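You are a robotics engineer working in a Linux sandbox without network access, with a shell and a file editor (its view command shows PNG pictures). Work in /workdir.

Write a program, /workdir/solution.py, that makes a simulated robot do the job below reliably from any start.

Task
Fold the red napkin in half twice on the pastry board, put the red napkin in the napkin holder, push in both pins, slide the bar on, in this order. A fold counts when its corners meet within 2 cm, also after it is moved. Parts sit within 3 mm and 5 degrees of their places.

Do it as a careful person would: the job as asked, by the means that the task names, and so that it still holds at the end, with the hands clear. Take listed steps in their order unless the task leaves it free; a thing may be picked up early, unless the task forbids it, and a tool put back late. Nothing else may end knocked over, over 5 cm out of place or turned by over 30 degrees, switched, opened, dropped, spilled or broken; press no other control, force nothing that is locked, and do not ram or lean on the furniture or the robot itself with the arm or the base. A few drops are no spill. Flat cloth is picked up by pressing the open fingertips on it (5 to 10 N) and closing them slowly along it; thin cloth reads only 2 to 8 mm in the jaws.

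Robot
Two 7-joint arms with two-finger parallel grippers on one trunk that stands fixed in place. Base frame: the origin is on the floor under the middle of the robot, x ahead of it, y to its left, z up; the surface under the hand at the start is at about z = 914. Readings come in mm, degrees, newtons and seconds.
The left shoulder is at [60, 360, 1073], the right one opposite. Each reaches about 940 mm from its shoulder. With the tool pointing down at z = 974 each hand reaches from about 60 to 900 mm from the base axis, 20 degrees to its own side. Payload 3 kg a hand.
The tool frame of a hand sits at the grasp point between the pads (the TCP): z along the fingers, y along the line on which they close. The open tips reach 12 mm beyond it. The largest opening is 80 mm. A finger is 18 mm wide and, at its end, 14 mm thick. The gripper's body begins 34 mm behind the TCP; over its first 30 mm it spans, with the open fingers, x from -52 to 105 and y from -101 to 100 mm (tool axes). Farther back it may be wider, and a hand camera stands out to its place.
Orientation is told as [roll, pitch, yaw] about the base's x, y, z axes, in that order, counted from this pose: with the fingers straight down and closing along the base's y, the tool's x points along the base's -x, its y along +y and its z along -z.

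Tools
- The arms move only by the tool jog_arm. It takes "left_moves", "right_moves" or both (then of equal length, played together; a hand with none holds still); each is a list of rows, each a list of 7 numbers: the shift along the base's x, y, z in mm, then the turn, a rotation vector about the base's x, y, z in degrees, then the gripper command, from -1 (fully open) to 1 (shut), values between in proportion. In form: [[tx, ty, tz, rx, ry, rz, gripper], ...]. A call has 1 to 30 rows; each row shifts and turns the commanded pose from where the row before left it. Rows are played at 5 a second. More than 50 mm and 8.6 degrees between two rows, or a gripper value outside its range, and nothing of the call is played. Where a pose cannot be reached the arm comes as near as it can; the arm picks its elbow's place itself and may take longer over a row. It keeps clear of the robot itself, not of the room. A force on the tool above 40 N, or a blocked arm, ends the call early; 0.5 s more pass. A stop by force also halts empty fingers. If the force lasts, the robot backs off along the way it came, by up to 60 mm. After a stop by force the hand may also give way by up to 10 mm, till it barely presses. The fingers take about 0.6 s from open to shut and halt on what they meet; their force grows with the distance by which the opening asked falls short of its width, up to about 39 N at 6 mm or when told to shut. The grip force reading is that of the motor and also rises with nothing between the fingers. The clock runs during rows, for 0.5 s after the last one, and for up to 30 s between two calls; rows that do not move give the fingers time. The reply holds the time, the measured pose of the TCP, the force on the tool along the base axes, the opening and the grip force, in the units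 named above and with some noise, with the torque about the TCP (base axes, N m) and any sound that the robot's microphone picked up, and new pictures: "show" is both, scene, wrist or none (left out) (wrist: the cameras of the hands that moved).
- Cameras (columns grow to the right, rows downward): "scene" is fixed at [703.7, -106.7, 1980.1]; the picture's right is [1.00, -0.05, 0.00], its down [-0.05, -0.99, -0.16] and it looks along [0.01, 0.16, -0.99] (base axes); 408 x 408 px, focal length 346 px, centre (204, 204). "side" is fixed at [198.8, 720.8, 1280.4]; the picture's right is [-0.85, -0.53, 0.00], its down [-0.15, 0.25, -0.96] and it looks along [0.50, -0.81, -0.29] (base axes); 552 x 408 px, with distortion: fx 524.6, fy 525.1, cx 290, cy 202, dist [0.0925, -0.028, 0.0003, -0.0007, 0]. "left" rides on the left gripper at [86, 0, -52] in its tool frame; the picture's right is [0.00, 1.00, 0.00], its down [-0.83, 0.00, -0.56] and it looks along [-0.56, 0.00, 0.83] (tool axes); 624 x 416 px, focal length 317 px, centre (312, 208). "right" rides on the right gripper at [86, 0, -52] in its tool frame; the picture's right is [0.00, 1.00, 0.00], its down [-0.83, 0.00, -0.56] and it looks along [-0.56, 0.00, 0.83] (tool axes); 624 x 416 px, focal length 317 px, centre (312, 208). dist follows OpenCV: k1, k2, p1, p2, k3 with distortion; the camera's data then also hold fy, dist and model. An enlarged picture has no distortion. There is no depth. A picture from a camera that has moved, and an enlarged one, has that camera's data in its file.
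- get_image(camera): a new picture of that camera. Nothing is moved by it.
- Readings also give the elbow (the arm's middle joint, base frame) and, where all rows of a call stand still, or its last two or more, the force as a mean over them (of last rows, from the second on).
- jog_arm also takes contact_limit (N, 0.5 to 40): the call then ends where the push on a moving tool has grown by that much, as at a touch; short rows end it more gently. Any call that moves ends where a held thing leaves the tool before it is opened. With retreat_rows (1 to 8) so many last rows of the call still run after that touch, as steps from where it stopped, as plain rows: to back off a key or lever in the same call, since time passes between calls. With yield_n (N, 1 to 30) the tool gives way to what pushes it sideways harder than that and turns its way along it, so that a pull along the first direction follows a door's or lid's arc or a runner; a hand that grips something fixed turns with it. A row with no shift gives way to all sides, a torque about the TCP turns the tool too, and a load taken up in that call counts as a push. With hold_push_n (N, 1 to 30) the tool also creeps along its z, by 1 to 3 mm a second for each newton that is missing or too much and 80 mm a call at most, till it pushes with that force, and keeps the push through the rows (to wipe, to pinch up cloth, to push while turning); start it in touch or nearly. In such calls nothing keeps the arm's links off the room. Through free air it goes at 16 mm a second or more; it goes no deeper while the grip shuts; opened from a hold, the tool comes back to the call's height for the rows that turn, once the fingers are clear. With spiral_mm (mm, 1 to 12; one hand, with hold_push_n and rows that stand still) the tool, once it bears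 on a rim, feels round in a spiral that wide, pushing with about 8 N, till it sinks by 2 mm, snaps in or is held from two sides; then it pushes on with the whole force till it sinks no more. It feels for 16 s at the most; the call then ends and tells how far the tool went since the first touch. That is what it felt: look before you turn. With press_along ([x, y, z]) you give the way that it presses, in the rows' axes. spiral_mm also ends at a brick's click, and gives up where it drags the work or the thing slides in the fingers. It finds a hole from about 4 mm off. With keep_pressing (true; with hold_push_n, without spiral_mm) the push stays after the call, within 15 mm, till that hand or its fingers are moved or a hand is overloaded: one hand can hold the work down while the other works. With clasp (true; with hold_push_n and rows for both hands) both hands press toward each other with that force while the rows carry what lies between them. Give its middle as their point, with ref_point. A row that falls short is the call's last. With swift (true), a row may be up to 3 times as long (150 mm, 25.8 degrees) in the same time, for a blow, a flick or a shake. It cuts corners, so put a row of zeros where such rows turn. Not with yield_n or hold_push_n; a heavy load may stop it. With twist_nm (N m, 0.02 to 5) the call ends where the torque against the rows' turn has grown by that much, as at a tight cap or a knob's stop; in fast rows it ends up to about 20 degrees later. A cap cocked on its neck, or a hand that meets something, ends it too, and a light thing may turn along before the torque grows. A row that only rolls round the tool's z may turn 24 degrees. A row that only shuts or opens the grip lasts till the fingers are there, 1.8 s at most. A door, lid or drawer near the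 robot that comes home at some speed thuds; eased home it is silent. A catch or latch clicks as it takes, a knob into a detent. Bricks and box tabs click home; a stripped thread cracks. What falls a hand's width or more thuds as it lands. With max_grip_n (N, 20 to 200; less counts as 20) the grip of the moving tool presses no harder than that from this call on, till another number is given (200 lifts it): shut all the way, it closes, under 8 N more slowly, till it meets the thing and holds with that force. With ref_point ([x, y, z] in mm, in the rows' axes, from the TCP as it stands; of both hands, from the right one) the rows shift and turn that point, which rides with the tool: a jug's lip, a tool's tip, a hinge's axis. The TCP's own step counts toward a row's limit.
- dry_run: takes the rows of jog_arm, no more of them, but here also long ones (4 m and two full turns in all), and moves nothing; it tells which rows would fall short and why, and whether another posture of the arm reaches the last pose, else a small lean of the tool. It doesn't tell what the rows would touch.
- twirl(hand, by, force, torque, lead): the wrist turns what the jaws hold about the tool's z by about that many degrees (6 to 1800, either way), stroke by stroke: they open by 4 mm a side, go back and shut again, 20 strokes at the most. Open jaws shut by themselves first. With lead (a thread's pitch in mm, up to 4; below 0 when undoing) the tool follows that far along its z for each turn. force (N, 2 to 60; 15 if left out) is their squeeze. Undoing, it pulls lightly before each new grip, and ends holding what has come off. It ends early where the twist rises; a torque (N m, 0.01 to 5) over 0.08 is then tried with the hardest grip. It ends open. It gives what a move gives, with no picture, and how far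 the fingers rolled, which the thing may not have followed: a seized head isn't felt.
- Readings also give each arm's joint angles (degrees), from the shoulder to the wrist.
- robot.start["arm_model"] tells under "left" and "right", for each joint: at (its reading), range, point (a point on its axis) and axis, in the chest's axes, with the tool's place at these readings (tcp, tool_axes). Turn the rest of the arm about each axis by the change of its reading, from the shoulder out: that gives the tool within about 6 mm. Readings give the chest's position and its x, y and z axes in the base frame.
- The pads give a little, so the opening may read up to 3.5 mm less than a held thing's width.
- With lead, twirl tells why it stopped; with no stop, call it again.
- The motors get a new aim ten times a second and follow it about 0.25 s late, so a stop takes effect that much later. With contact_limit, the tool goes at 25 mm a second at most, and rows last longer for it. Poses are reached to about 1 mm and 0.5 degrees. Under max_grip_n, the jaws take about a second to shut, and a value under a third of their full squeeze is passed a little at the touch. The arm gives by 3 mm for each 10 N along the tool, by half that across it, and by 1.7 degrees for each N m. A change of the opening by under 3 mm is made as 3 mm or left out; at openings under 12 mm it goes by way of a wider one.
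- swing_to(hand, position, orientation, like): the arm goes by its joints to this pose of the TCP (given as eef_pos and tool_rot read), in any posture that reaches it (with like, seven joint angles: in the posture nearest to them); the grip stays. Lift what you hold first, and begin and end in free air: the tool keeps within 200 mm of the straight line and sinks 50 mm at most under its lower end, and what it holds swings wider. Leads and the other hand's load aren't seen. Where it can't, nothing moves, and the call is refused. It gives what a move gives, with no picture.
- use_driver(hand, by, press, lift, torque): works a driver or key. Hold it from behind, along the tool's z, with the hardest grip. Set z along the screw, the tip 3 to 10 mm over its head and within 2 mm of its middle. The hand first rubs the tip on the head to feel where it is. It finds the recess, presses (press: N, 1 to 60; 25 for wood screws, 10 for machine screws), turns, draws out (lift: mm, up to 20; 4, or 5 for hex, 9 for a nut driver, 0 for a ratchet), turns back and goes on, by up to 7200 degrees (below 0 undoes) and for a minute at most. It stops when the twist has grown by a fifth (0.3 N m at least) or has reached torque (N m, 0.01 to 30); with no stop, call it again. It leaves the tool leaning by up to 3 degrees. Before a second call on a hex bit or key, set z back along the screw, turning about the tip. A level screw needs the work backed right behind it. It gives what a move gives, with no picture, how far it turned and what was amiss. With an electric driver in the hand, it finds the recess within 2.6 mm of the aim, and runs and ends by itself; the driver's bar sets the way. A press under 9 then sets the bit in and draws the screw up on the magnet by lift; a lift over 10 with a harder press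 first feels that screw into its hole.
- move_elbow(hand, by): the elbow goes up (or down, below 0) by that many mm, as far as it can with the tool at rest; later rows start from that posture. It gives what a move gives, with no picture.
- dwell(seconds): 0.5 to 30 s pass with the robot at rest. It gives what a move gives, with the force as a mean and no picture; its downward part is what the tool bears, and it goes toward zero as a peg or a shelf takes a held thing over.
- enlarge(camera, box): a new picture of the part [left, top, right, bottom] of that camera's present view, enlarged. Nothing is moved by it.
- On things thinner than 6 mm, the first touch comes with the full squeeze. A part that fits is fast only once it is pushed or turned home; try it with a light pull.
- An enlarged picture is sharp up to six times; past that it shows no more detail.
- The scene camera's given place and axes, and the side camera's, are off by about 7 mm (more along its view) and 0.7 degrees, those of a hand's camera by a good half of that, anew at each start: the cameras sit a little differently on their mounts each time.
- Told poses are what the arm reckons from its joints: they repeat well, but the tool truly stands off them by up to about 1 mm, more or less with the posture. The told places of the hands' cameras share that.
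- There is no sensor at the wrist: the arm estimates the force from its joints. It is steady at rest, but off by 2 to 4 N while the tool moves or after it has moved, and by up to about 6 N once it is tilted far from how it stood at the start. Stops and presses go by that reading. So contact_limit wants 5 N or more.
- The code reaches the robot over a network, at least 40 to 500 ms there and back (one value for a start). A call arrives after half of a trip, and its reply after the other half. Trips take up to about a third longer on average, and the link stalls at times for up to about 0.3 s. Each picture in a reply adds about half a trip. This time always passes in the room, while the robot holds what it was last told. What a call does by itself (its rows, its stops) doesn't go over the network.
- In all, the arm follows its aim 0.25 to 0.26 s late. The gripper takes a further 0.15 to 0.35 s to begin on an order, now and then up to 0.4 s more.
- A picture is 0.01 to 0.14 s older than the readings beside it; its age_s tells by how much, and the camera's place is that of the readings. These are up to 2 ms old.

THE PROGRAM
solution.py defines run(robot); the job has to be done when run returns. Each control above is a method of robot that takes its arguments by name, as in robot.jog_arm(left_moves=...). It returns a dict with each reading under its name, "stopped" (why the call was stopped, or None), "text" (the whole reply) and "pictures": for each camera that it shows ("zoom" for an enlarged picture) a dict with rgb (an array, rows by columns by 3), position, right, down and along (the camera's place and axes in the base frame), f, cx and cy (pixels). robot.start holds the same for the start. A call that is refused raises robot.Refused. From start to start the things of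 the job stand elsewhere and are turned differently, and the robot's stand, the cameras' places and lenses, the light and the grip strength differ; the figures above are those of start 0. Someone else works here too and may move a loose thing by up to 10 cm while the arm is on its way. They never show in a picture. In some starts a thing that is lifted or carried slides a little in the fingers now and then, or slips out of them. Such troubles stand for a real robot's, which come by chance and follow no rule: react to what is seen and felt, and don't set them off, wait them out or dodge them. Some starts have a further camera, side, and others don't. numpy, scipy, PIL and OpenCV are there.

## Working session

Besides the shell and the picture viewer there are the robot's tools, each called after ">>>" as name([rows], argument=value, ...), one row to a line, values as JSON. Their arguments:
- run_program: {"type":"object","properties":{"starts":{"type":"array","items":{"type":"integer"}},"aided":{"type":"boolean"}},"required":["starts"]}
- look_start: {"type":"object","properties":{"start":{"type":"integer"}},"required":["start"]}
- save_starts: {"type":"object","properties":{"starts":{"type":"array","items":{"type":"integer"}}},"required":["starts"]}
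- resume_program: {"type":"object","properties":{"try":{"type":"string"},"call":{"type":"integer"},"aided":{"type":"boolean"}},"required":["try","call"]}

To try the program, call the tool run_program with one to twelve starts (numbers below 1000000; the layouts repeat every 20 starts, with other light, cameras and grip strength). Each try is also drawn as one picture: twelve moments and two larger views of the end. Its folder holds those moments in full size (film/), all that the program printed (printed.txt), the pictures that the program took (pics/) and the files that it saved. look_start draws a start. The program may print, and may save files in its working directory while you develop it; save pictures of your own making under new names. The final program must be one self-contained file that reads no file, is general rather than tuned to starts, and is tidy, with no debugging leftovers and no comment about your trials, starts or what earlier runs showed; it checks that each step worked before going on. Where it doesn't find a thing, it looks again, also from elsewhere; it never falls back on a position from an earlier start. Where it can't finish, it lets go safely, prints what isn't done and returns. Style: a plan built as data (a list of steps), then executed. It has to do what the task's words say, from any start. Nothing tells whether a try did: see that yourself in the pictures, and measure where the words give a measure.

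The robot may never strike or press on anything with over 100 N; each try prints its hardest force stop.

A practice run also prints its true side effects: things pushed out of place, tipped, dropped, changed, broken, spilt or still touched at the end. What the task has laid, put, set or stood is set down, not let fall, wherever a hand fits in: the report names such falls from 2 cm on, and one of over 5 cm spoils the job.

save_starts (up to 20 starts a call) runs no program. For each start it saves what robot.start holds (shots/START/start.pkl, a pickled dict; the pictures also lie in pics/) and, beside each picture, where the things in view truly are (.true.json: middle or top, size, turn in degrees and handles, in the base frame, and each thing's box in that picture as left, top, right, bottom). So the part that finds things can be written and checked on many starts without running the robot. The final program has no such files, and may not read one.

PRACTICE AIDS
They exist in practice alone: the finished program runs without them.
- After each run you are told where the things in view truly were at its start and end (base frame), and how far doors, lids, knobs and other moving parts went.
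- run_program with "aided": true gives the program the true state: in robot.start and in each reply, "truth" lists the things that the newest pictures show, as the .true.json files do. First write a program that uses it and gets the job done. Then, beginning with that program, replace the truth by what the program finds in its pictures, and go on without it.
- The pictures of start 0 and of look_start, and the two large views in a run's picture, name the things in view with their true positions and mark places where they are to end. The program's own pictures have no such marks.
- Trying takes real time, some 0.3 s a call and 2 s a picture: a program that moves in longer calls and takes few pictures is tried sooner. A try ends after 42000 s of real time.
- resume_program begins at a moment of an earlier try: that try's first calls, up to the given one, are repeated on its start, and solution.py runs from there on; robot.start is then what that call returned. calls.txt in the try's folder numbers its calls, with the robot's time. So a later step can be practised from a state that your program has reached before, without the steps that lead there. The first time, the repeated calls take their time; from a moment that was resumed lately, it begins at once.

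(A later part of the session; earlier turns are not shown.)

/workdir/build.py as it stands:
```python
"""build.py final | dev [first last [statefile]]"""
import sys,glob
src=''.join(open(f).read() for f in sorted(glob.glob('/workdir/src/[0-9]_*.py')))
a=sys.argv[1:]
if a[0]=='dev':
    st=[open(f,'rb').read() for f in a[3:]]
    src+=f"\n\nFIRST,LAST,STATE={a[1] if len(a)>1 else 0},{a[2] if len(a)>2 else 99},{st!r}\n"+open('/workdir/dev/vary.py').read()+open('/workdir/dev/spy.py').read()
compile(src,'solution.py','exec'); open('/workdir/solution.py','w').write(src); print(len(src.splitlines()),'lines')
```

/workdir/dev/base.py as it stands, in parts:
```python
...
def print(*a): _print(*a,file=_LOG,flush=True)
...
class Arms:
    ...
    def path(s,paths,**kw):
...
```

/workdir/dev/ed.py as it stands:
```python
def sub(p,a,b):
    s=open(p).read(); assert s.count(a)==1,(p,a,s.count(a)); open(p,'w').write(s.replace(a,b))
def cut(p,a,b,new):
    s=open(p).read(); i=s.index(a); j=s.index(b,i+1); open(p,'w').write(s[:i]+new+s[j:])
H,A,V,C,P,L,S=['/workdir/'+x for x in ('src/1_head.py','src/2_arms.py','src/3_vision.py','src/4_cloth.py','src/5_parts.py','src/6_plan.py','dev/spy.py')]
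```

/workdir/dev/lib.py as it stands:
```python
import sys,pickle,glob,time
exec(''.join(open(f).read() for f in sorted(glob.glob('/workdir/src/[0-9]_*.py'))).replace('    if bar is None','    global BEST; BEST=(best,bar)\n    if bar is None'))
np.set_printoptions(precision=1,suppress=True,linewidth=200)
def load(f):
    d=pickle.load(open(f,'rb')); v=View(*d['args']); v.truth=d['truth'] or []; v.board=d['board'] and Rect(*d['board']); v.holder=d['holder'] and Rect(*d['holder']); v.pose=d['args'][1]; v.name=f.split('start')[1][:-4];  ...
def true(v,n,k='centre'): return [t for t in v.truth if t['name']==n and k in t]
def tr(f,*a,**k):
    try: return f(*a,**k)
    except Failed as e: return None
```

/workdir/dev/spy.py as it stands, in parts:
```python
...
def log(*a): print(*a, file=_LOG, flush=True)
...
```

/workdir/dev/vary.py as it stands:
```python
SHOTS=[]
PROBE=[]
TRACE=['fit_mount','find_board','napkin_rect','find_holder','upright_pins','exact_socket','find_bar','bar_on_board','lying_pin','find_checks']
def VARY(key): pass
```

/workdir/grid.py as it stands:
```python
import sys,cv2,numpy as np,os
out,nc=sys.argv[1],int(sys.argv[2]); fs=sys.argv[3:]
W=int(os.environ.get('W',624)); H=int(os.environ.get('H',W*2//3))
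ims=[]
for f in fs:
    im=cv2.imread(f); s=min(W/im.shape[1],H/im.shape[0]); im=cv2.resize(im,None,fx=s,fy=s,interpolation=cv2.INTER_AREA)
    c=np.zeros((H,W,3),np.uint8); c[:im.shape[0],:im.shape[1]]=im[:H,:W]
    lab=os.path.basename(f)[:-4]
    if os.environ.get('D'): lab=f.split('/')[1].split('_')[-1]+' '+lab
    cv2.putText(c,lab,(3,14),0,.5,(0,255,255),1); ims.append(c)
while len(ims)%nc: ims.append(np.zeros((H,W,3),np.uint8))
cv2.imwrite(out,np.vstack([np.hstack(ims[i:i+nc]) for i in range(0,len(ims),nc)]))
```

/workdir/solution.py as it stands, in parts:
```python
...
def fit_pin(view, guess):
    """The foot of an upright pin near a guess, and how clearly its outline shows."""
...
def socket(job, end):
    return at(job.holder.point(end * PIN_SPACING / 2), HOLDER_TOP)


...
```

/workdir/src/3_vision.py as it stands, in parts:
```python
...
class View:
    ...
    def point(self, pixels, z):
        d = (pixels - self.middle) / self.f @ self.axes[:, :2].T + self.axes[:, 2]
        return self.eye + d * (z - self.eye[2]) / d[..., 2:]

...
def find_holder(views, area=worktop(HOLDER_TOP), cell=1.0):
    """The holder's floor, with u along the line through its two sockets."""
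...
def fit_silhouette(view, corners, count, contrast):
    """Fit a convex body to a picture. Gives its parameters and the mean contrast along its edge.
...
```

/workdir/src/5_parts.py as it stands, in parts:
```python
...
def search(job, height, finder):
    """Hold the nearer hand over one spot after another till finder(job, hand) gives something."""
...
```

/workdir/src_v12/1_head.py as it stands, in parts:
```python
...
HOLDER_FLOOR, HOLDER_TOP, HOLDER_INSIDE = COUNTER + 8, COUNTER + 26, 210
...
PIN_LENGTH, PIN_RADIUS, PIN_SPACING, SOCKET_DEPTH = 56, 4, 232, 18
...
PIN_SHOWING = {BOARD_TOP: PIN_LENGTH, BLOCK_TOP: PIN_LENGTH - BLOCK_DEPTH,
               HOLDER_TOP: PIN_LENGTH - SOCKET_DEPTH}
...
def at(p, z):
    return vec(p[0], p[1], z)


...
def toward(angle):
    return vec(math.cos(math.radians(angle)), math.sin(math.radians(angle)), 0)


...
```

```bash
cd /workdir && grep -n -B22 -A3 "GOAL pin_stands False" runs/080_start439/log.txt | tail -32 | grep -v ">>" | cut -c1-150; ls runs/080_start439/*pin_stands*.png; W=624 python3 grid.py v/g.png 2 $(ls runs/080_start439/*pin_stands*.png | tail -2)
```

```text
165-    = find_holder [688,-300.5 yaw 0.2 210x210]
166:GOAL pin_stands False [681.8,-299.3 yaw 1.0 134x127]
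167-ACT fetch_pin
168-  #110 t=179.7/2 | l 698.4,351.1,1080.9 r-0,0,-90 F1.2,-1.1,0.3 g79.9 | r 600.2,-330.2,1089.6 r-0,0,90 F-0.4,0.4,0.3 g79.9  
169-  #111 t=180.8/1 | l 662.4,350.6,1080.8 r-0,0,-90 F1.4,-0.1,0.7 g79.9  
--
191-  #126 t=206.9/3 | l 600.2,327.7,1089 r0,-0,-90 F1.7,-1.1,0.9 g32.0 | r 660.3,-87.2,1038.6 r-0,0,90 F-1,-0.2,0.8 g79.9  
192-  #127 t=209.5/2 | r 660.5,13.7,1012.9 r-0,0,90 F-2.2,-0.3,0 g31.7  
193-    view v128_insert_pin_r
194-    = upright_pins [[659.3, 13.3, 926.0]]
195-  #129 t=210.8/1 | r 659.5,13.2,998.3 r-0,0,90 F-0.6,-0.4,0.5 g31.7  
196-  #130 t=213.6/2 | r 659.9,13.1,969.4 r-0,0,90 F0.9,0,1.5 g31.7 {'contact_limit': 10} 
197-  #131 t=214.9/1 | r 659.9,13.1,969.5 r-0,0,90 F1.1,-0.1,1.5 g7.9  
198-  #132 t=216.4/2 | r 659.7,13.4,999.5 r-0,0,90 F-0.9,-1.2,-0.7 g7.9  
199-  #133 t=219.4/4 | r 572.8,-301.2,1012.2 r-0,0,90 F-0.8,-0.7,-0.4 g7.9  
200-    view v134_insert_pin_r
201-    = exact_socket [573.2, -299.8, 940.0]
202-  #135 t=220.8/1 | r 573.6,-300.2,1006 r-0,0,90 F-1.6,-1.1,0.4 g7.9  
203-  #136 t=221.7/1 | r 573.7,-299.3,1007.1 r-0,0,90 F-1.7,-1.1,0.2 g7.9  
204-  #137 t=222.6/1 | r 572.9,-300.2,1007.1 r0,0,90 F-1.9,-1.4,0.3 g7.9  
205-  #138 t=223.6/1 | r 573.8,-300.3,1006.9 r-0,0,90 F-2.2,-1,0.8 g7.9  
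206-  #139 t=228.3/5 | r 573.9,-299.9,968.8 r-0,0,90 F-1.5,0.2,0.4 g7.9 {'contact_limit': 7} 
207-  #140 t=229.6/2 | r 573.9,-299.9,968.8 r-0,0,90 F-1.5,0.2,0.6 g32.0  
208-  #141 t=230.9/2 | r 573.4,-299.9,1013.5 r-0,0,90 F-0.6,-0.2,-0.6 g32.0  
209-ACT pin_stands
210-  #142 t=233.2/2 | l 599.3,329.7,1089.3 r0,-0,-90 F-0.3,-1.7,0.1 g32.0 | r 687.8,-345.2,1094.1 r-0,0,90 F0.4,-1,-0.7 g79.9  
211-    view v143_pin_stands_r
212-    = find_holder [688,-300.5 yaw 0.2 210x210]
213:GOAL pin_stands False [681.8,-299.3 yaw 1.0 134x127]
214-ACT fetch_pin
215-  #144 t=235.9/2 | l 699.6,129.3,1129.1 r0,-0,-90 F0.9,-2.3,2.2 g79.9 | r 700.1,-129.8,1128.8 r-0,0,90 F-0.2,0.2,-1.6 g79.9  
216-    view v145_fetch_pin_l
runs/080_start439/v070_pin_stands_r.png
runs/080_start439/v102_pin_stands_r.png
runs/080_start439/v109_pin_stands_r.png
runs/080_start439/v143_pin_stands_r.png
```

View /workdir/v/g.png

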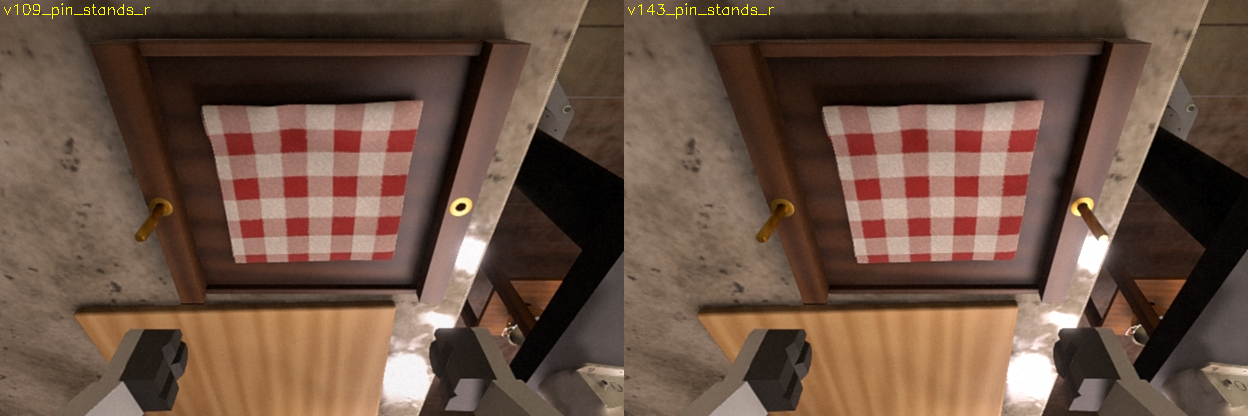

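```bash
cd /workdir && cat > dev/ps2.py <<'E'
exec(open('/workdir/dev/lib.py').read())
import re,os
from multiprocessing import Pool
def fit2(view, guess, con):
    height = PIN_SHOWING[guess[2]]
    rim = np.array([toward(a) for a in range(0, 360, 20)])
    body = np.vstack([rim * PIN_RADIUS, rim * PIN_RADIUS + Z * (height - 1), rim * (PIN_RADIUS - 1) + Z * height])
    return fit_silhouette(view, lambda p: guess + at(p, 0) + body, 2, con)[1]
def one(d):
    out=[]
    if not os.path.exists(d+'/log.txt'): return out
    L=open(d+'/log.txt').read().splitlines(); step=''; lastact=None; failed=False
    for i,l in enumerate(L):
        if l.startswith('STEP'): step=l; ins=False
        if l.startswith('ACT insert_pin'): ins=True
        if l.startswith('FAIL') or l.startswith('ACT fetch_pin'): ins=False
        m=re.search(r'view (v\d+_pin_stands_r)',l)
        if m and 'put in the' in step:
            try: v=load(f'{d}/{m[1]}.pkl'); h=find_holder([v])
            except Exception as e: continue
            end=1 if 'far' in step else -1
            s=at(h.point(end*116),HOLDER_TOP)
            out.append((f'{d}/{m[1]}',end,ins,fit2(v,s,brass_contrast),fit2(v,s,any_contrast)))
    return out
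if __name__=='__main__':
    ds=sorted(glob.glob('runs/0[5-9]*'))
    with Pool(8) as Q: R=[x for y in Q.map(one,ds) for x in y]
    pickle.dump(R,open('/tmp/ps2.pkl','wb'))
    np.set_printoptions(precision=2)
    for end in (1,-1):
        for ins in (True,False):
            A=np.array([r[3:] for r in R if r[1]==end and r[2]==ins]); print(end,ins,len(A),np.percentile(A,[0,2,10,50,90,98,100],axis=0).T)
    for r in R:
        if (r[2] and r[3]<.55) or (not r[2] and r[3]>.3): print(r[0][5:],r[1],r[2],round(r[3],2),round(r[4],2))
E
python3 dev/ps2.py
```

```text
1 True 62 [[0.73 0.75 0.78 0.83 0.88 0.91 0.92]
 [0.98 0.98 0.99 0.99 0.99 0.99 1.  ]]
1 False 90 [[0.09 0.09 0.16 0.19 0.21 0.22 0.23]
 [0.42 0.42 0.43 0.45 0.49 0.5  0.51]]
-1 True 62 [[0.44 0.52 0.67 0.77 0.83 0.87 0.88]
 [0.88 0.92 0.94 0.97 0.98 0.99 0.99]]
-1 False 92 [[0.07 0.08 0.11 0.15 0.21 0.22 0.83]
 [0.38 0.39 0.4  0.42 0.45 0.51 0.98]]
079_start424/v138_pin_stands_r -1 True 0.51 0.93
080_start439/v143_pin_stands_r -1 True 0.44 0.94
080_start446/v253_pin_stands_r -1 False 0.83 0.98
```

```bash
cd /workdir && grep -n "fit_pin\|pin_stands\|brass_contrast\|any_contrast" src/*.py && wc -l src/*.py
```

```text
src/3_vision.py:299:def brass_contrast(inside, outside):
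src/3_vision.py:303:def any_contrast(inside, outside):
src/3_vision.py:307:def fit_pin(view, guess):
src/3_vision.py:313:    p, contrast = fit_silhouette(view, lambda p: guess + at(p, 0) + body, 2, brass_contrast)
src/3_vision.py:327:            foot, contrast = fit_pin(view, guess)
src/3_vision.py:425:    p, _ = fit_silhouette(view, lambda p: face(p).corners(), 4, any_contrast)
src/5_parts.py:206:def pin_stands(job, end):
src/5_parts.py:209:    return fit_pin(view, socket(job, end))[1] > 0.45
src/6_plan.py:18:         partial(pin_stands, end=1), tries=20),
src/6_plan.py:21:         partial(pin_stands, end=-1), tries=20),
  155 src/1_head.py
  116 src/2_arms.py
  435 src/3_vision.py
  259 src/4_cloth.py
  345 src/5_parts.py
   71 src/6_plan.py
 1381 total
```

```bash
cd /workdir && cat src/5_parts.py
```

```text
# ---------------------------------------------------------------- the pins and the bar

CARRY = COUNTER + 44    # the height at which a part's underside clears what lies on the counter
OVER_PINS = HOLDER_TOP + PIN_SHOWING[HOLDER_TOP] + 10
PIN_HOLD = 45           # from a pin's foot to the TCP
PIN_SAG = 22            # how far a pin can slide down and still be held
BAR_HOLD = 15           # from the bar's underside to the TCP
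BAR_MEAN = (BAR_WIDTH + BAR_HEIGHT) / 2     # a bar that reads narrower lies on its side
SEARCH_SPOTS = [(700, 350), (620, 450), (790, 430), (600, 290), (790, 250), (690, 530),
                (680, 120), (680, -80), (660, -260), (660, -420), (830, 60), (830, -200)]


def relay(job):
    """A spot on the board that both hands reach."""
    return job.board.point(70 - BOARD_SIZE / 2)


def socket(job, end):
    return at(job.holder.point(end * PIN_SPACING / 2), HOLDER_TOP)


def ground(job, p):
    """About how high a thing lies at a point."""
    if job.holder.margin(p) > -20:
        return (HOLDER_FLOOR + HOLDER_TOP) / 2
    return BOARD_TOP if job.board.margin(p) > 0 else COUNTER


def search(job, height, finder):
    """Hold the nearer hand over one spot after another till finder(job, hand) gives something."""
    spots = SEARCH_SPOTS
    if job.last_seen is not None:
        look_at_board(job)
        spots = [job.last_seen, *sorted(spots, key=lambda spot: norm(spot - job.last_seen[:2]))]
    for z, spot in itertools.product((height, height - 35), spots):
        hand, p = LEFT if spot[1] > 0 else RIGHT, at(spot, z)
        job.arms.opening[hand] = 80
        with suppress(Failed):
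            job.arms.move({hand: (p, reaching(hand, p + 40 * X, -90 * SIDE[hand])),
                           OTHER[hand]: aside(OTHER[hand])})
            return hand, finder(job, hand)
    raise Lost("the part is nowhere to be seen")


def nearest(points, p, within, name):
    best = min(points, key=lambda q: norm((q - p)[:2]), default=None)
    if best is None or norm((best - p)[:2]) > within:
        raise Failed(f"{name} is not where it should be")
    return best


def exact_socket(view, guess):
    return nearest(find_rings([view], Rect(guess, 0, 40, 40), 0.2), guess, 8, "the socket")


def lower(job, hand, z, limit=7, step=2):
    """Go down toward a height till something is met. Gives the height that is reached."""
    arms = job.arms
    arms.attempt({hand: (at(arms.aim[hand][0], z), None)}, step, contact_limit=limit)
    return arms.pos(hand)[2]


def check_width(job, hand, width):
    if abs(job.arms.gap(hand) - width) > 3.5:
        raise Failed(f"the part is not in the {hand} hand")


def take(job, hand, width, z):
    """Shut the fingers on a part and lift it."""
    job.arms.jaws([hand], 0)
    check_width(job, hand, width)
    job.arms.move({hand: (at(job.arms.aim[hand][0], z), None)}, step=12)


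def let_go(job, hand, rise):
    job.arms.jaws([hand], max(32, job.arms.gap(hand) + 10))
    job.arms.shift({hand: rise * Z}, step=20)


def set_on_board(job, hand, yaw=-90):
    """Set the held part down at the relay spot, by feel."""
    arms, spot, width = job.arms, relay(job), job.arms.gap(hand)
    arms.move({hand: (at(spot, arms.aim[hand][0][2]), tool(job.board.yaw + yaw * SIDE[hand]))}, 30)
    check_width(job, hand, width)
    lower(job, hand, COUNTER + TIP - 4, limit=8)
    job.last_seen = spot
    let_go(job, hand, 45)


def grip_pin(job, hand, foot):
    """Home in on an upright pin, take it by its top and lift it clear."""
    arms, top = job.arms, foot[2] + PIN_SHOWING[foot[2]]
    arms.opening[hand] = 32
    for _ in range(4):
        arms.move({hand: (at(foot, top + 32), tool(-90 * SIDE[hand]))})
        guess, foot = foot, nearest(upright_pins(job.view(hand), foot[2]), foot, 150, "the pin")
        if norm(foot - guess) < 8:
            break
    arms.move({hand: (at(foot, top + 17), None)}, step=20)
    arms.settle([hand])
    z = top - PIN_LENGTH + PIN_HOLD
    if lower(job, hand, z, limit=10, step=3) > z + 4:
        raise Failed("the fingers do not get round the pin")
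    take(job, hand, 2 * PIN_RADIUS, BLOCK_TOP + PIN_SAG + PIN_HOLD)


def look_for_pin(job, hand):
    """A pin that is not yet in the holder. Seen from above, an upright one has no length.

    It takes two views, since in a single one a lying pin can pass for an upright one.
    """
    views = []
    for by in (-35, 70):
        job.arms.shift({hand: by * X})
        views.append(job.view(hand))
    feet = [p for ground in (BOARD_TOP, BLOCK_TOP)
            for p, q in itertools.product(*[upright_pins(view, ground) for view in views])
            if norm(p - q) < 7 and (job.board.margin(p) > 0) == (ground == BOARD_TOP)
            and min(norm(p - socket(job, end)) for end in (-1, 1)) > 20]
    if feet:
        return Rect(min(feet, key=lambda p: norm(p - relay(job))), 0)
    return lying_pin(*views)


def reach_down(job, hand, spot, axes, opening):
    """Bring the open fingertips down beside a lying pin. Tells whether they got low enough."""
    arms, drop = job.arms, tip_drop(axes, opening)
    arms.opening[hand] = opening
    arms.move({hand: (spot + 75 * Z, axes)})
    arms.move({hand: (spot + (drop + 26) * Z, None)}, step=20)
    arms.settle([hand])
    tips = lower(job, hand, spot[2] + drop - 12) - drop
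    arms.move({hand: (arms.pos(hand) + 0.7 * Z, None)})
    return tips < spot[2] + 2


def bring_lying_pin(job, hand, pin):
    """Take a lying pin to the board, by its sides or its ends, as things beside it allow."""
    grips = [(pin.point(along), 0, 2 * PIN_RADIUS) for along in (0, 18, -18)]
    grips += [(pin.point(0, beside), -90, PIN_LENGTH) for beside in (0, 7, -7)]
    for spot, by, width in grips:
        yaw = wrap(pin.yaw + by + 90, 180) - 90 * SIDE[hand]
        if reach_down(job, hand, spot, reaching(hand, spot, yaw), width + 12):
            take(job, hand, width, CARRY + TIP)
            return set_on_board(job, hand, by)
    raise Failed("the fingers do not get down to the pin")


def stand_up_pin(job, hand, pin):
    """Take a lying pin by one end and swing the hand till the pin stands near the board's edge."""
    arms, side, lean = job.arms, SIDE[hand], 12
    yaw = wrap(pin.yaw + 110 * side, 180) - 110 * side
    if not reach_down(job, hand, pin.centre - 22 * toward(yaw), tool(yaw, lean), 28):
        raise Failed("the fingers do not get down to the pin")
    take(job, hand, 2 * PIN_RADIUS, BOARD_TOP + 30)
    spot = job.board.point(25 - BOARD_SIZE / 2, 40 * side)
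    arms.move({hand: (spot + 30 * Z, tool(180, lean))})
    arms.move({hand: (spot + 58 * Z, tool(180, lean - 45))})
    arms.move({hand: (spot + 62 * Z, tool(180, lean - 90))})
    arms.settle([hand])
    lower(job, hand, BOARD_TOP + 38, limit=6, step=1)
    arms.jaws([hand], 32)
    job.last_seen = spot
    arms.move({hand: (spot + vec(-25, 0, 56), spot + vec(-25, 0, 120), None)}, step=15)
    arms.move({hand: (spot + 130 * Z, tool(180))})
    arms.move({hand: (spot + 130 * Z, tool(-90 * side))})


def fetch_pin(job):
    """Stand a pin on the board, out of the block or from wherever it has fallen."""
    for _ in range(5):
        hand, pin = search(job, 1080, look_for_pin)
        job.last_seen = pin.centre
        handy = job.board.margin(pin.centre) > 25 and norm(pin.centre - relay(job)) < 65
        if not pin.length:
            if not handy:
                grip_pin(job, hand, pin.centre)
                set_on_board(job, hand)
            return
        (stand_up_pin if handy else bring_lying_pin)(job, hand, pin)
    raise Failed("the pin does not stay upright")


def insert_pin(job, end):
    """The right hand takes the pin from the board and feeds it into a socket."""
    arms, rim, goal = job.arms, HOLDER_TOP + PIN_HOLD, socket(job, end)
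    arms.move({LEFT: aside(LEFT), RIGHT: (at(relay(job) - 100 * Y, 1040), tool(90))})
    grip_pin(job, RIGHT, at(job.last_seen, BOARD_TOP))
    for _ in range(3):
        arms.move({RIGHT: (at(goal, rim + 28), None)}, step=30)
        view, guess = job.view(RIGHT), goal
        rings = find_rings([view], Rect(guess, 0, 240, 240), 1.0)
        goal = exact_socket(view, nearest(rings, guess, 112, "the socket"))
        if norm(goal - guess) < 8:
            break
    arms.move({RIGHT: (at(goal, rim + PIN_SAG), None)}, step=15)
    arms.settle([RIGHT])
    check_width(job, RIGHT, 2 * PIN_RADIUS)
    if lower(job, RIGHT, rim - SOCKET_DEPTH + 2) > rim - 5:
        arms.feel_in(RIGHT)
    if arms.pos(RIGHT)[2] > rim - 1.2:
        raise Failed("the pin does not enter its socket")
    let_go(job, RIGHT, 45)


def pin_stands(job, end):
    """Whether a pin stands in the near (-1) or the far socket."""
    view = look_for_holder(job)
    return fit_pin(view, socket(job, end))[1] > 0.45


def push_pin_home(job, end):
    """Press on the pin's head with shut fingers; their height tells whether it is home."""
    arms, head = job.arms, socket(job, end) + PIN_SHOWING[HOLDER_TOP] * Z
    arms.opening[RIGHT] = 0
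    arms.move({RIGHT: (head + (TIP + 20) * Z, tool(90))})
    proud = lower(job, RIGHT, head[2] + TIP - 12, limit=26, step=3) - TIP - head[2]
    arms.shift({RIGHT: 40 * Z})
    if not -5 < proud < 2:
        raise Failed(f"the pin's head is {proud:.0f} mm from its place")


def reach_round_bar(job, hand, spot, yaw):
    """Lower the open fingers round the bar. Tells whether they got down; if not, they go up."""
    arms, z = job.arms, spot[2] + BAR_HOLD
    arms.opening[hand] = 32
    arms.move({hand: (spot + 60 * Z, tool(yaw))})
    arms.move({hand: (spot + 38 * Z, None)})
    arms.settle([hand])
    if lower(job, hand, z, limit=10, step=3) < z + 5:
        return True
    arms.move({hand: (spot + 90 * Z, None)})
    return False


def look_for_bar(job, hand):
    """The bar, if it is in view, as a second look from close by shows it."""
    bar = find_bar(job.view(hand), partial(ground, job))
    for _ in range(3):
        across = wrap(bar.yaw + 90 + 45 * SIDE[hand], 180) - 45 * SIDE[hand]
        p = bar.centre - 30 * toward(across) + 125 * Z
        job.arms.move({hand: (p, reaching(hand, p, across))})
        guess, bar = bar, find_bar(job.view(hand), partial(ground, job), bar.centre)
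        if norm(bar.centre - guess.centre) < 15:
            return bar
    raise Failed("the bar is not where it seemed to be")


def tip_bar_over(job, hand):
    """Tilt a bar that lies on its side at the relay spot, then nudge it over in a loose grip."""
    arms, board = job.arms, job.board
    edge = relay(job) - BAR_HEIGHT / 2 * board.u
    hold = BAR_HEIGHT / 2 * board.u + (BAR_WIDTH + 3) * Z
    arms.move({hand: (edge + hold, None)}, step=12)
    arms.jaws([hand], 0)
    check_width(job, hand, BAR_HEIGHT)
    tilts = [turn(-angle * board.w) for angle in (14, 28)]
    arms.move({hand: (*[edge + tilt @ hold for tilt in tilts], tilts[-1] @ arms.aim[hand][1])})
    arms.opening[hand] = BAR_HEIGHT
    arms.attempt({hand: (arms.aim[hand][0] - 24 * board.u, None)}, step=2, open_to=28)
    arms.shift({hand: 30 * Z - 25 * board.u}, step=6)


def pick_up_bar(job):
    """Take the bar as near its middle as the things beside it allow. Gives hand and place."""
    for place in (0, 0, 25, -25, 45, -45):
        hand, bar = search(job, 1120, look_for_bar)
        job.last_seen = bar.centre
        yaw = wrap(bar.yaw + 60 * SIDE[hand], 180) - 60 * SIDE[hand]
        if reach_round_bar(job, hand, bar.point(place), yaw):
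            by_the_pins = job.holder.margin(bar.centre) > -60
            take(job, hand, BAR_MEAN, BAR_HOLD + (OVER_PINS if by_the_pins else CARRY))
            return hand, place
    raise Failed("the fingers do not get round the bar")


def fetch_bar(job):
    """Lay the bar across the board, with its middle at the relay spot and its holes upright."""
    for _ in range(4):
        hand, place = pick_up_bar(job)
        flat = job.arms.gap(hand) > BAR_MEAN
        set_on_board(job, hand)
        if not flat:
            tip_bar_over(job, hand)
        elif place == 0:
            return
    raise Failed("the bar stays on its side")


def grip_bar(job):
    """The right hand takes the bar by its very middle, while the left one watches its end."""
    arms, spot = job.arms, relay(job)
    arms.opening.update({LEFT: 80, RIGHT: 32})
    arms.move({LEFT: (spot + vec(0, 215, 150), tool(-90)),
               RIGHT: (at(spot - 120 * Y, 1040), tool(50))})
    arms.move({RIGHT: (spot + vec(-35, 0, BAR_HEIGHT + 68), tool(0))})
    before = job.view(LEFT)
    bar = bar_on_board(job.view(RIGHT), spot)
    if (not reach_round_bar(job, RIGHT, bar.centre, wrap(bar.yaw - 90, 180) + 90)
            or same_end(before, job.view(LEFT), bar) < 0.6):
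        raise Failed("the bar has been moved")
    take(job, RIGHT, BAR_WIDTH, BAR_HOLD + HOLDER_TOP + 8)


def slide_bar_on(job):
    """Lower the bar over both pins, with a small circling as it meets their heads.

    Bar and pins are each seen a quarter turn before the hand's pose at them, so that what is
    left of the camera's error cancels. The pins' known spacing gives the scale.
    """
    arms, home, above = job.arms, HOLDER_TOP + BAR_HOLD, OVER_PINS + BAR_HOLD
    way = [(190, arms.aim[RIGHT][0][2]), (140, above), (-40, above)]
    arms.move({RIGHT: (*[at(job.holder.point(0, y), z) for y, z in way],
                       tool(job.holder.yaw + 90))}, step=30)
    view = job.view(RIGHT)
    job.holder = find_holder([view])
    near, far = [exact_socket(view, socket(job, end)) for end in (-1, 1)]
    middle = view.eye + ((near + far) / 2 - view.eye) * PIN_SPACING / norm(far - near)
    arms.move({RIGHT: (at(middle, above - 2), tool(heading(far - near) + 180))})
    arms.settle([RIGHT])
    check_width(job, RIGHT, BAR_WIDTH)
    heads = home + PIN_SHOWING[HOLDER_TOP]
    circling = [at(middle + 2.5 * toward(45 * k), heads - 1 - k / 3) for k in range(16)]
    arms.move({RIGHT: (at(middle, heads - 1), *circling, at(middle, heads - 6), None)}, step=4)
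    if lower(job, RIGHT, home - 4, limit=9) > home + 4:
        arms.feel_in(RIGHT)
    if arms.pos(RIGHT)[2] > home + 8:
        raise Failed("the bar does not slide down the pins")
    let_go(job, RIGHT, 60)


def bar_is_on(job):
    job.arms.opening[RIGHT] = 80
    job.arms.move({RIGHT: (at(job.holder.point(0, -30), 1095), tool(90)), LEFT: aside(LEFT)})
    view = job.view(RIGHT)
    face = Rect(at(job.holder.centre, HOLDER_TOP + BAR_HEIGHT), job.holder.yaw, BAR_LENGTH,
                BAR_WIDTH)
    return bar_likeness(view, face) > 2


def stand_clear(job):
    job.arms.opening.update(dict.fromkeys(HANDS, 80))
    job.arms.move({h: aside(h) for h in HANDS})
```

```bash
cd /workdir && sed -n 255,345p src/3_vision.py && cat src/6_plan.py && cat dev/ps2.py
```

```text
        if abs(norm(a - b) - PIN_SPACING) < 7:
            holder = Rect(at((a + b) / 2, HOLDER_FLOOR), wrap(heading(b - a), 180),
                          HOLDER_INSIDE, HOLDER_INSIDE)
            walls = [Map(views, Rect(p, holder.yaw, 10, 180), 2) for p in (a, b)]
            redness = [np.median(wall.red[wall.seen]) for wall in walls]
            if min(redness) > -0.05 and max(redness) > 0.12:    # glare may bleach one wall
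                return holder
    raise Failed("the napkin holder's sockets are not in view")


def brass_streaks(view):
    """The pixels of each patch of brass in a view."""
    red, yellow, light = cv2.split(view.tones)
    brass = (yellow - 0.5 * red > 0.42) & (light > -1.9) & (view.clear > 0)
    brass = morph(morph(brass, cv2.MORPH_CLOSE, 5), cv2.MORPH_OPEN, 3)
    return [np.argwhere(part)[:, ::-1].astype(float) for part in patches(brass, 60)]


def fit_silhouette(view, corners, count, contrast):
    """Fit a convex body to a picture. Gives its parameters and the mean contrast along its edge.

    corners(parameters) are the body's points; contrast compares the tones inside and outside.
    """
    image = cv2.GaussianBlur(view.tones, (0, 0), 0.8)

    def misfit(parameters):
        hull = cv2.convexHull(view.pixel(corners(parameters)).astype(np.float32))[:, 0]
        sides = np.roll(hull, -1, 0) - hull
        lengths = np.linalg.norm(sides, axis=1) + 1e-6
        ends = np.cumsum(lengths)
        way = (np.arange(400) + 0.5) / 400 * ends[-1]
        k = np.searchsorted(ends, way)
        edge = hull[k] + sides[k] * (1 - (ends[k] - way) / lengths[k])[:, None]
        out = sides[k][:, ::-1] * [1, -1] / lengths[k][:, None]
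        u, v = np.float32([edge - 2 * out, edge + 2 * out]).transpose(2, 0, 1)
        seen = cv2.remap(view.clear, u, v, cv2.INTER_NEAREST).all(0)
        return -float(np.mean(contrast(*cv2.remap(image, u, v, cv2.INTER_LINEAR)) * seen))

    simplex = np.vstack([np.zeros(count), np.eye(count)])
    best = minimize(misfit, simplex[0], method="Nelder-Mead",
                    options=dict(initial_simplex=simplex, xatol=0.03, fatol=1e-4))
    return best.x, -best.fun


def brass_contrast(inside, outside):
    return np.tanh((inside - outside) @ vec(-0.5, 1, 0) / 0.4)


def any_contrast(inside, outside):
    return np.tanh(np.linalg.norm((inside - outside) * vec(1.5, 1.5, 1), axis=-1) / 0.4)


def fit_pin(view, guess):
    """The foot of an upright pin near a guess, and how clearly its outline shows."""
    height = PIN_SHOWING[guess[2]]
    rim = np.array([toward(a) for a in range(0, 360, 20)])
    body = np.vstack([rim * PIN_RADIUS, rim * PIN_RADIUS + Z * (height - 1),
                      rim * (PIN_RADIUS - 1) + Z * height])
    p, contrast = fit_silhouette(view, lambda p: guess + at(p, 0) + body, 2, brass_contrast)
    return guess + at(p, 0), contrast


def upright_pins(view, ground):
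    """Feet of the pins that stand on the board or in the block."""
    height, feet = PIN_SHOWING[ground], []
    for pixels in brass_streaks(view):
        low, high = view.point(pixels, ground), view.point(pixels, ground + height)
        away = unit(at(low.mean(0) - view.eye, 0))
        by_foot = ((low - view.eye) @ away).min() + PIN_RADIUS
        by_head = ((high - view.eye) @ away).max() - PIN_RADIUS
        guess = at(view.eye + away * by_head, ground)
        if abs(by_foot - by_head) < 10 and worktop(ground).margin(guess) > 0:
            foot, contrast = fit_pin(view, guess)
            if contrast > 0.3:
                feet.append(foot)
    return feet


def streak_ends(pixels):
    middle = pixels.mean(0)
    spread, axes = np.linalg.eigh(np.cov(pixels.T))
    return middle + np.outer([-1, 1], axes[:, 1] * math.sqrt(3 * spread[1]))


def lying_pin(a, b):
    """The axis of a pin that lies on its side or leans on something, from two views."""
    for in_a, in_b in itertools.product(*[map(streak_ends, brass_streaks(v)) for v in (a, b)]):
        for order in (1, -1):
            (p, q), miss = triangulate(a, in_a, b, in_b[::order])
            if (np.abs(miss).max() < 6 and abs(norm(q - p) - PIN_LENGTH) < 11
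                    and norm((q - p)[:2]) > 18 and COUNTER - 6 < min(p[2], q[2]) < HOLDER_TOP + 10):
# ---------------------------------------------------------------- the plan

class Step(NamedTuple):
    """Actions to run in turn, and again if one fails or the goal is not seen to be reached."""
    name: str
    actions: list
    goal: Optional[Callable] = None
    tries: int = 3


PLAN = [
    Step("calibrate the hand cameras", [calibrate]),
    Step("fold the napkin in half", [fold_once], partial(measures, length=0.5, width=1)),
    Step("fold the napkin in half again", [fold_again], partial(measures, length=0.5, width=0.5)),
    Step("put the napkin in the holder", [survey, look_for_holder, carry_napkin]),
    Step("centre the napkin in the holder", [centre_napkin], centred_in_holder),
    Step("put in the far pin", [fetch_pin, partial(insert_pin, end=1)],
         partial(pin_stands, end=1), tries=20),
    Step("push the far pin home", [look_for_holder, partial(push_pin_home, end=1)]),
    Step("put in the near pin", [fetch_pin, partial(insert_pin, end=-1)],
         partial(pin_stands, end=-1), tries=20),
    Step("push the near pin home", [look_for_holder, partial(push_pin_home, end=-1)]),
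    Step("slide the bar on", [fetch_bar, grip_bar, slide_bar_on], bar_is_on, tries=20),
    Step("take the hands away", [stand_clear]),
]


def back_off(job):
    """Set down whatever is held, let go and raise the hands."""
    arms = job.arms
    for hand in HANDS:
        if arms.opening[hand] == 0:
            job.last_seen = arms.pos(hand)
        if arms.holds(hand) and arms.gap(hand) > 6.5:
            with suppress(Failed):
                arms.move({hand: (at(arms.pos(hand), OVER_PINS + 65), None)}, step=10)
                set_on_board(job, hand)
            job.last_seen = arms.pos(hand)
        if arms.holds(hand):
            lower(job, hand, COUNTER + TIP, step=4)
        arms.jaws([hand], min(80, arms.gap(hand) + 30))
        arms.attempt({hand: (at(arms.pos(hand), max(arms.pos(hand)[2], 1040)), None)})


def carry_out(job, step):
    """Tells whether the step's goal was reached."""
    job.last_seen = None
    for job.attempt in range(step.tries + 1):
        try:
            if step.goal and step.goal(job):
                return True
            if job.attempt < step.tries:
                for action in step.actions:
                    action(job)
                if not step.goal:
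                    return True
        except (Failed, job.robot.Refused) as trouble:
            print(f"{step.name}: {trouble}")
            back_off(job)
            if isinstance(trouble, Lost):
                break
    return False


def run(robot):
    job = Job(robot)
    for number, step in enumerate(PLAN):
        if not carry_out(job, step):
            print("Not done:", "; ".join(left.name for left in PLAN[number:]))
            return
    print("Done.")
exec(open('/workdir/dev/lib.py').read())
import re,os
from multiprocessing import Pool
def fit2(view, guess, con):
    height = PIN_SHOWING[guess[2]]
    rim = np.array([toward(a) for a in range(0, 360, 20)])
    body = np.vstack([rim * PIN_RADIUS, rim * PIN_RADIUS + Z * (height - 1), rim * (PIN_RADIUS - 1) + Z * height])
    return fit_silhouette(view, lambda p: guess + at(p, 0) + body, 2, con)[1]
def one(d):
    out=[]
    if not os.path.exists(d+'/log.txt'): return out
    L=open(d+'/log.txt').read().splitlines(); step=''; lastact=None; failed=False
    for i,l in enumerate(L):
        if l.startswith('STEP'): step=l; ins=False
        if l.startswith('ACT insert_pin'): ins=True
        if l.startswith('FAIL') or l.startswith('ACT fetch_pin'): ins=False
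        m=re.search(r'view (v\d+_pin_stands_r)',l)
        if m and 'put in the' in step:
            try: v=load(f'{d}/{m[1]}.pkl'); h=find_holder([v])
            except Exception as e: continue
            end=1 if 'far' in step else -1
            s=at(h.point(end*116),HOLDER_TOP)
            out.append((f'{d}/{m[1]}',end,ins,fit2(v,s,brass_contrast),fit2(v,s,any_contrast)))
    return out
if __name__=='__main__':
    ds=sorted(glob.glob('runs/0[5-9]*'))
    with Pool(8) as Q: R=[x for y in Q.map(one,ds) for x in y]
    pickle.dump(R,open('/tmp/ps2.pkl','wb'))
    np.set_printoptions(precision=2)
    for end in (1,-1):
        for ins in (True,False):
            A=np.array([r[3:] for r in R if r[1]==end and r[2]==ins]); print(end,ins,len(A),np.percentile(A,[0,2,10,50,90,98,100],axis=0).T)
    for r in R:
        if (r[2] and r[3]<.55) or (not r[2] and r[3]>.3): print(r[0][5:],r[1],r[2],round(r[3],2),round(r[4],2))
```

```bash
cd /workdir && cp -r src src_v13 && python3 - <<'E'
exec(open('dev/ed.py').read())
sub(V,"def fit_pin(view, guess):","def fit_pin(view, guess, measure=brass_contrast):")
sub(V,"lambda p: guess + at(p, 0) + body, 2, brass_contrast)","lambda p: guess + at(p, 0) + body, 2, measure)")
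sub(P,"return fit_pin(view, socket(job, end))[1] > 0.45","return fit_pin(view, socket(job, end), any_contrast)[1] > 0.7")
E
python3 build.py final && awk 'length>100' solution.py | wc -l && wc -l solution.py && python3 -m pyflakes solution.py; cp solution.py solution_081.py; python3 - <<'E'
import pickle,numpy as np
R=pickle.load(open('/tmp/ps2.pkl','rb'))
a=np.array([r[4] for r in R]); print(len(a), np.histogram(a,bins=np.arange(0,1.05,.1)))
for r in R:
    if (r[2] and r[4]<.8) or (not r[2] and r[4]>.55): print(r)
E
```

```text
1381 lines
0
1381 solution.py
306 (array([  0,   0,   0,  11, 166,   4,   0,   0,   1, 124]), array([0. , 0.1, 0.2, 0.3, 0.4, 0.5, 0.6, 0.7, 0.8, 0.9, 1. ]))
('runs/080_start446/v253_pin_stands_r', -1, False, np.float64(0.8290426898652814), np.float64(0.9818732960616933))
python3.13: No module named pyflakes
```

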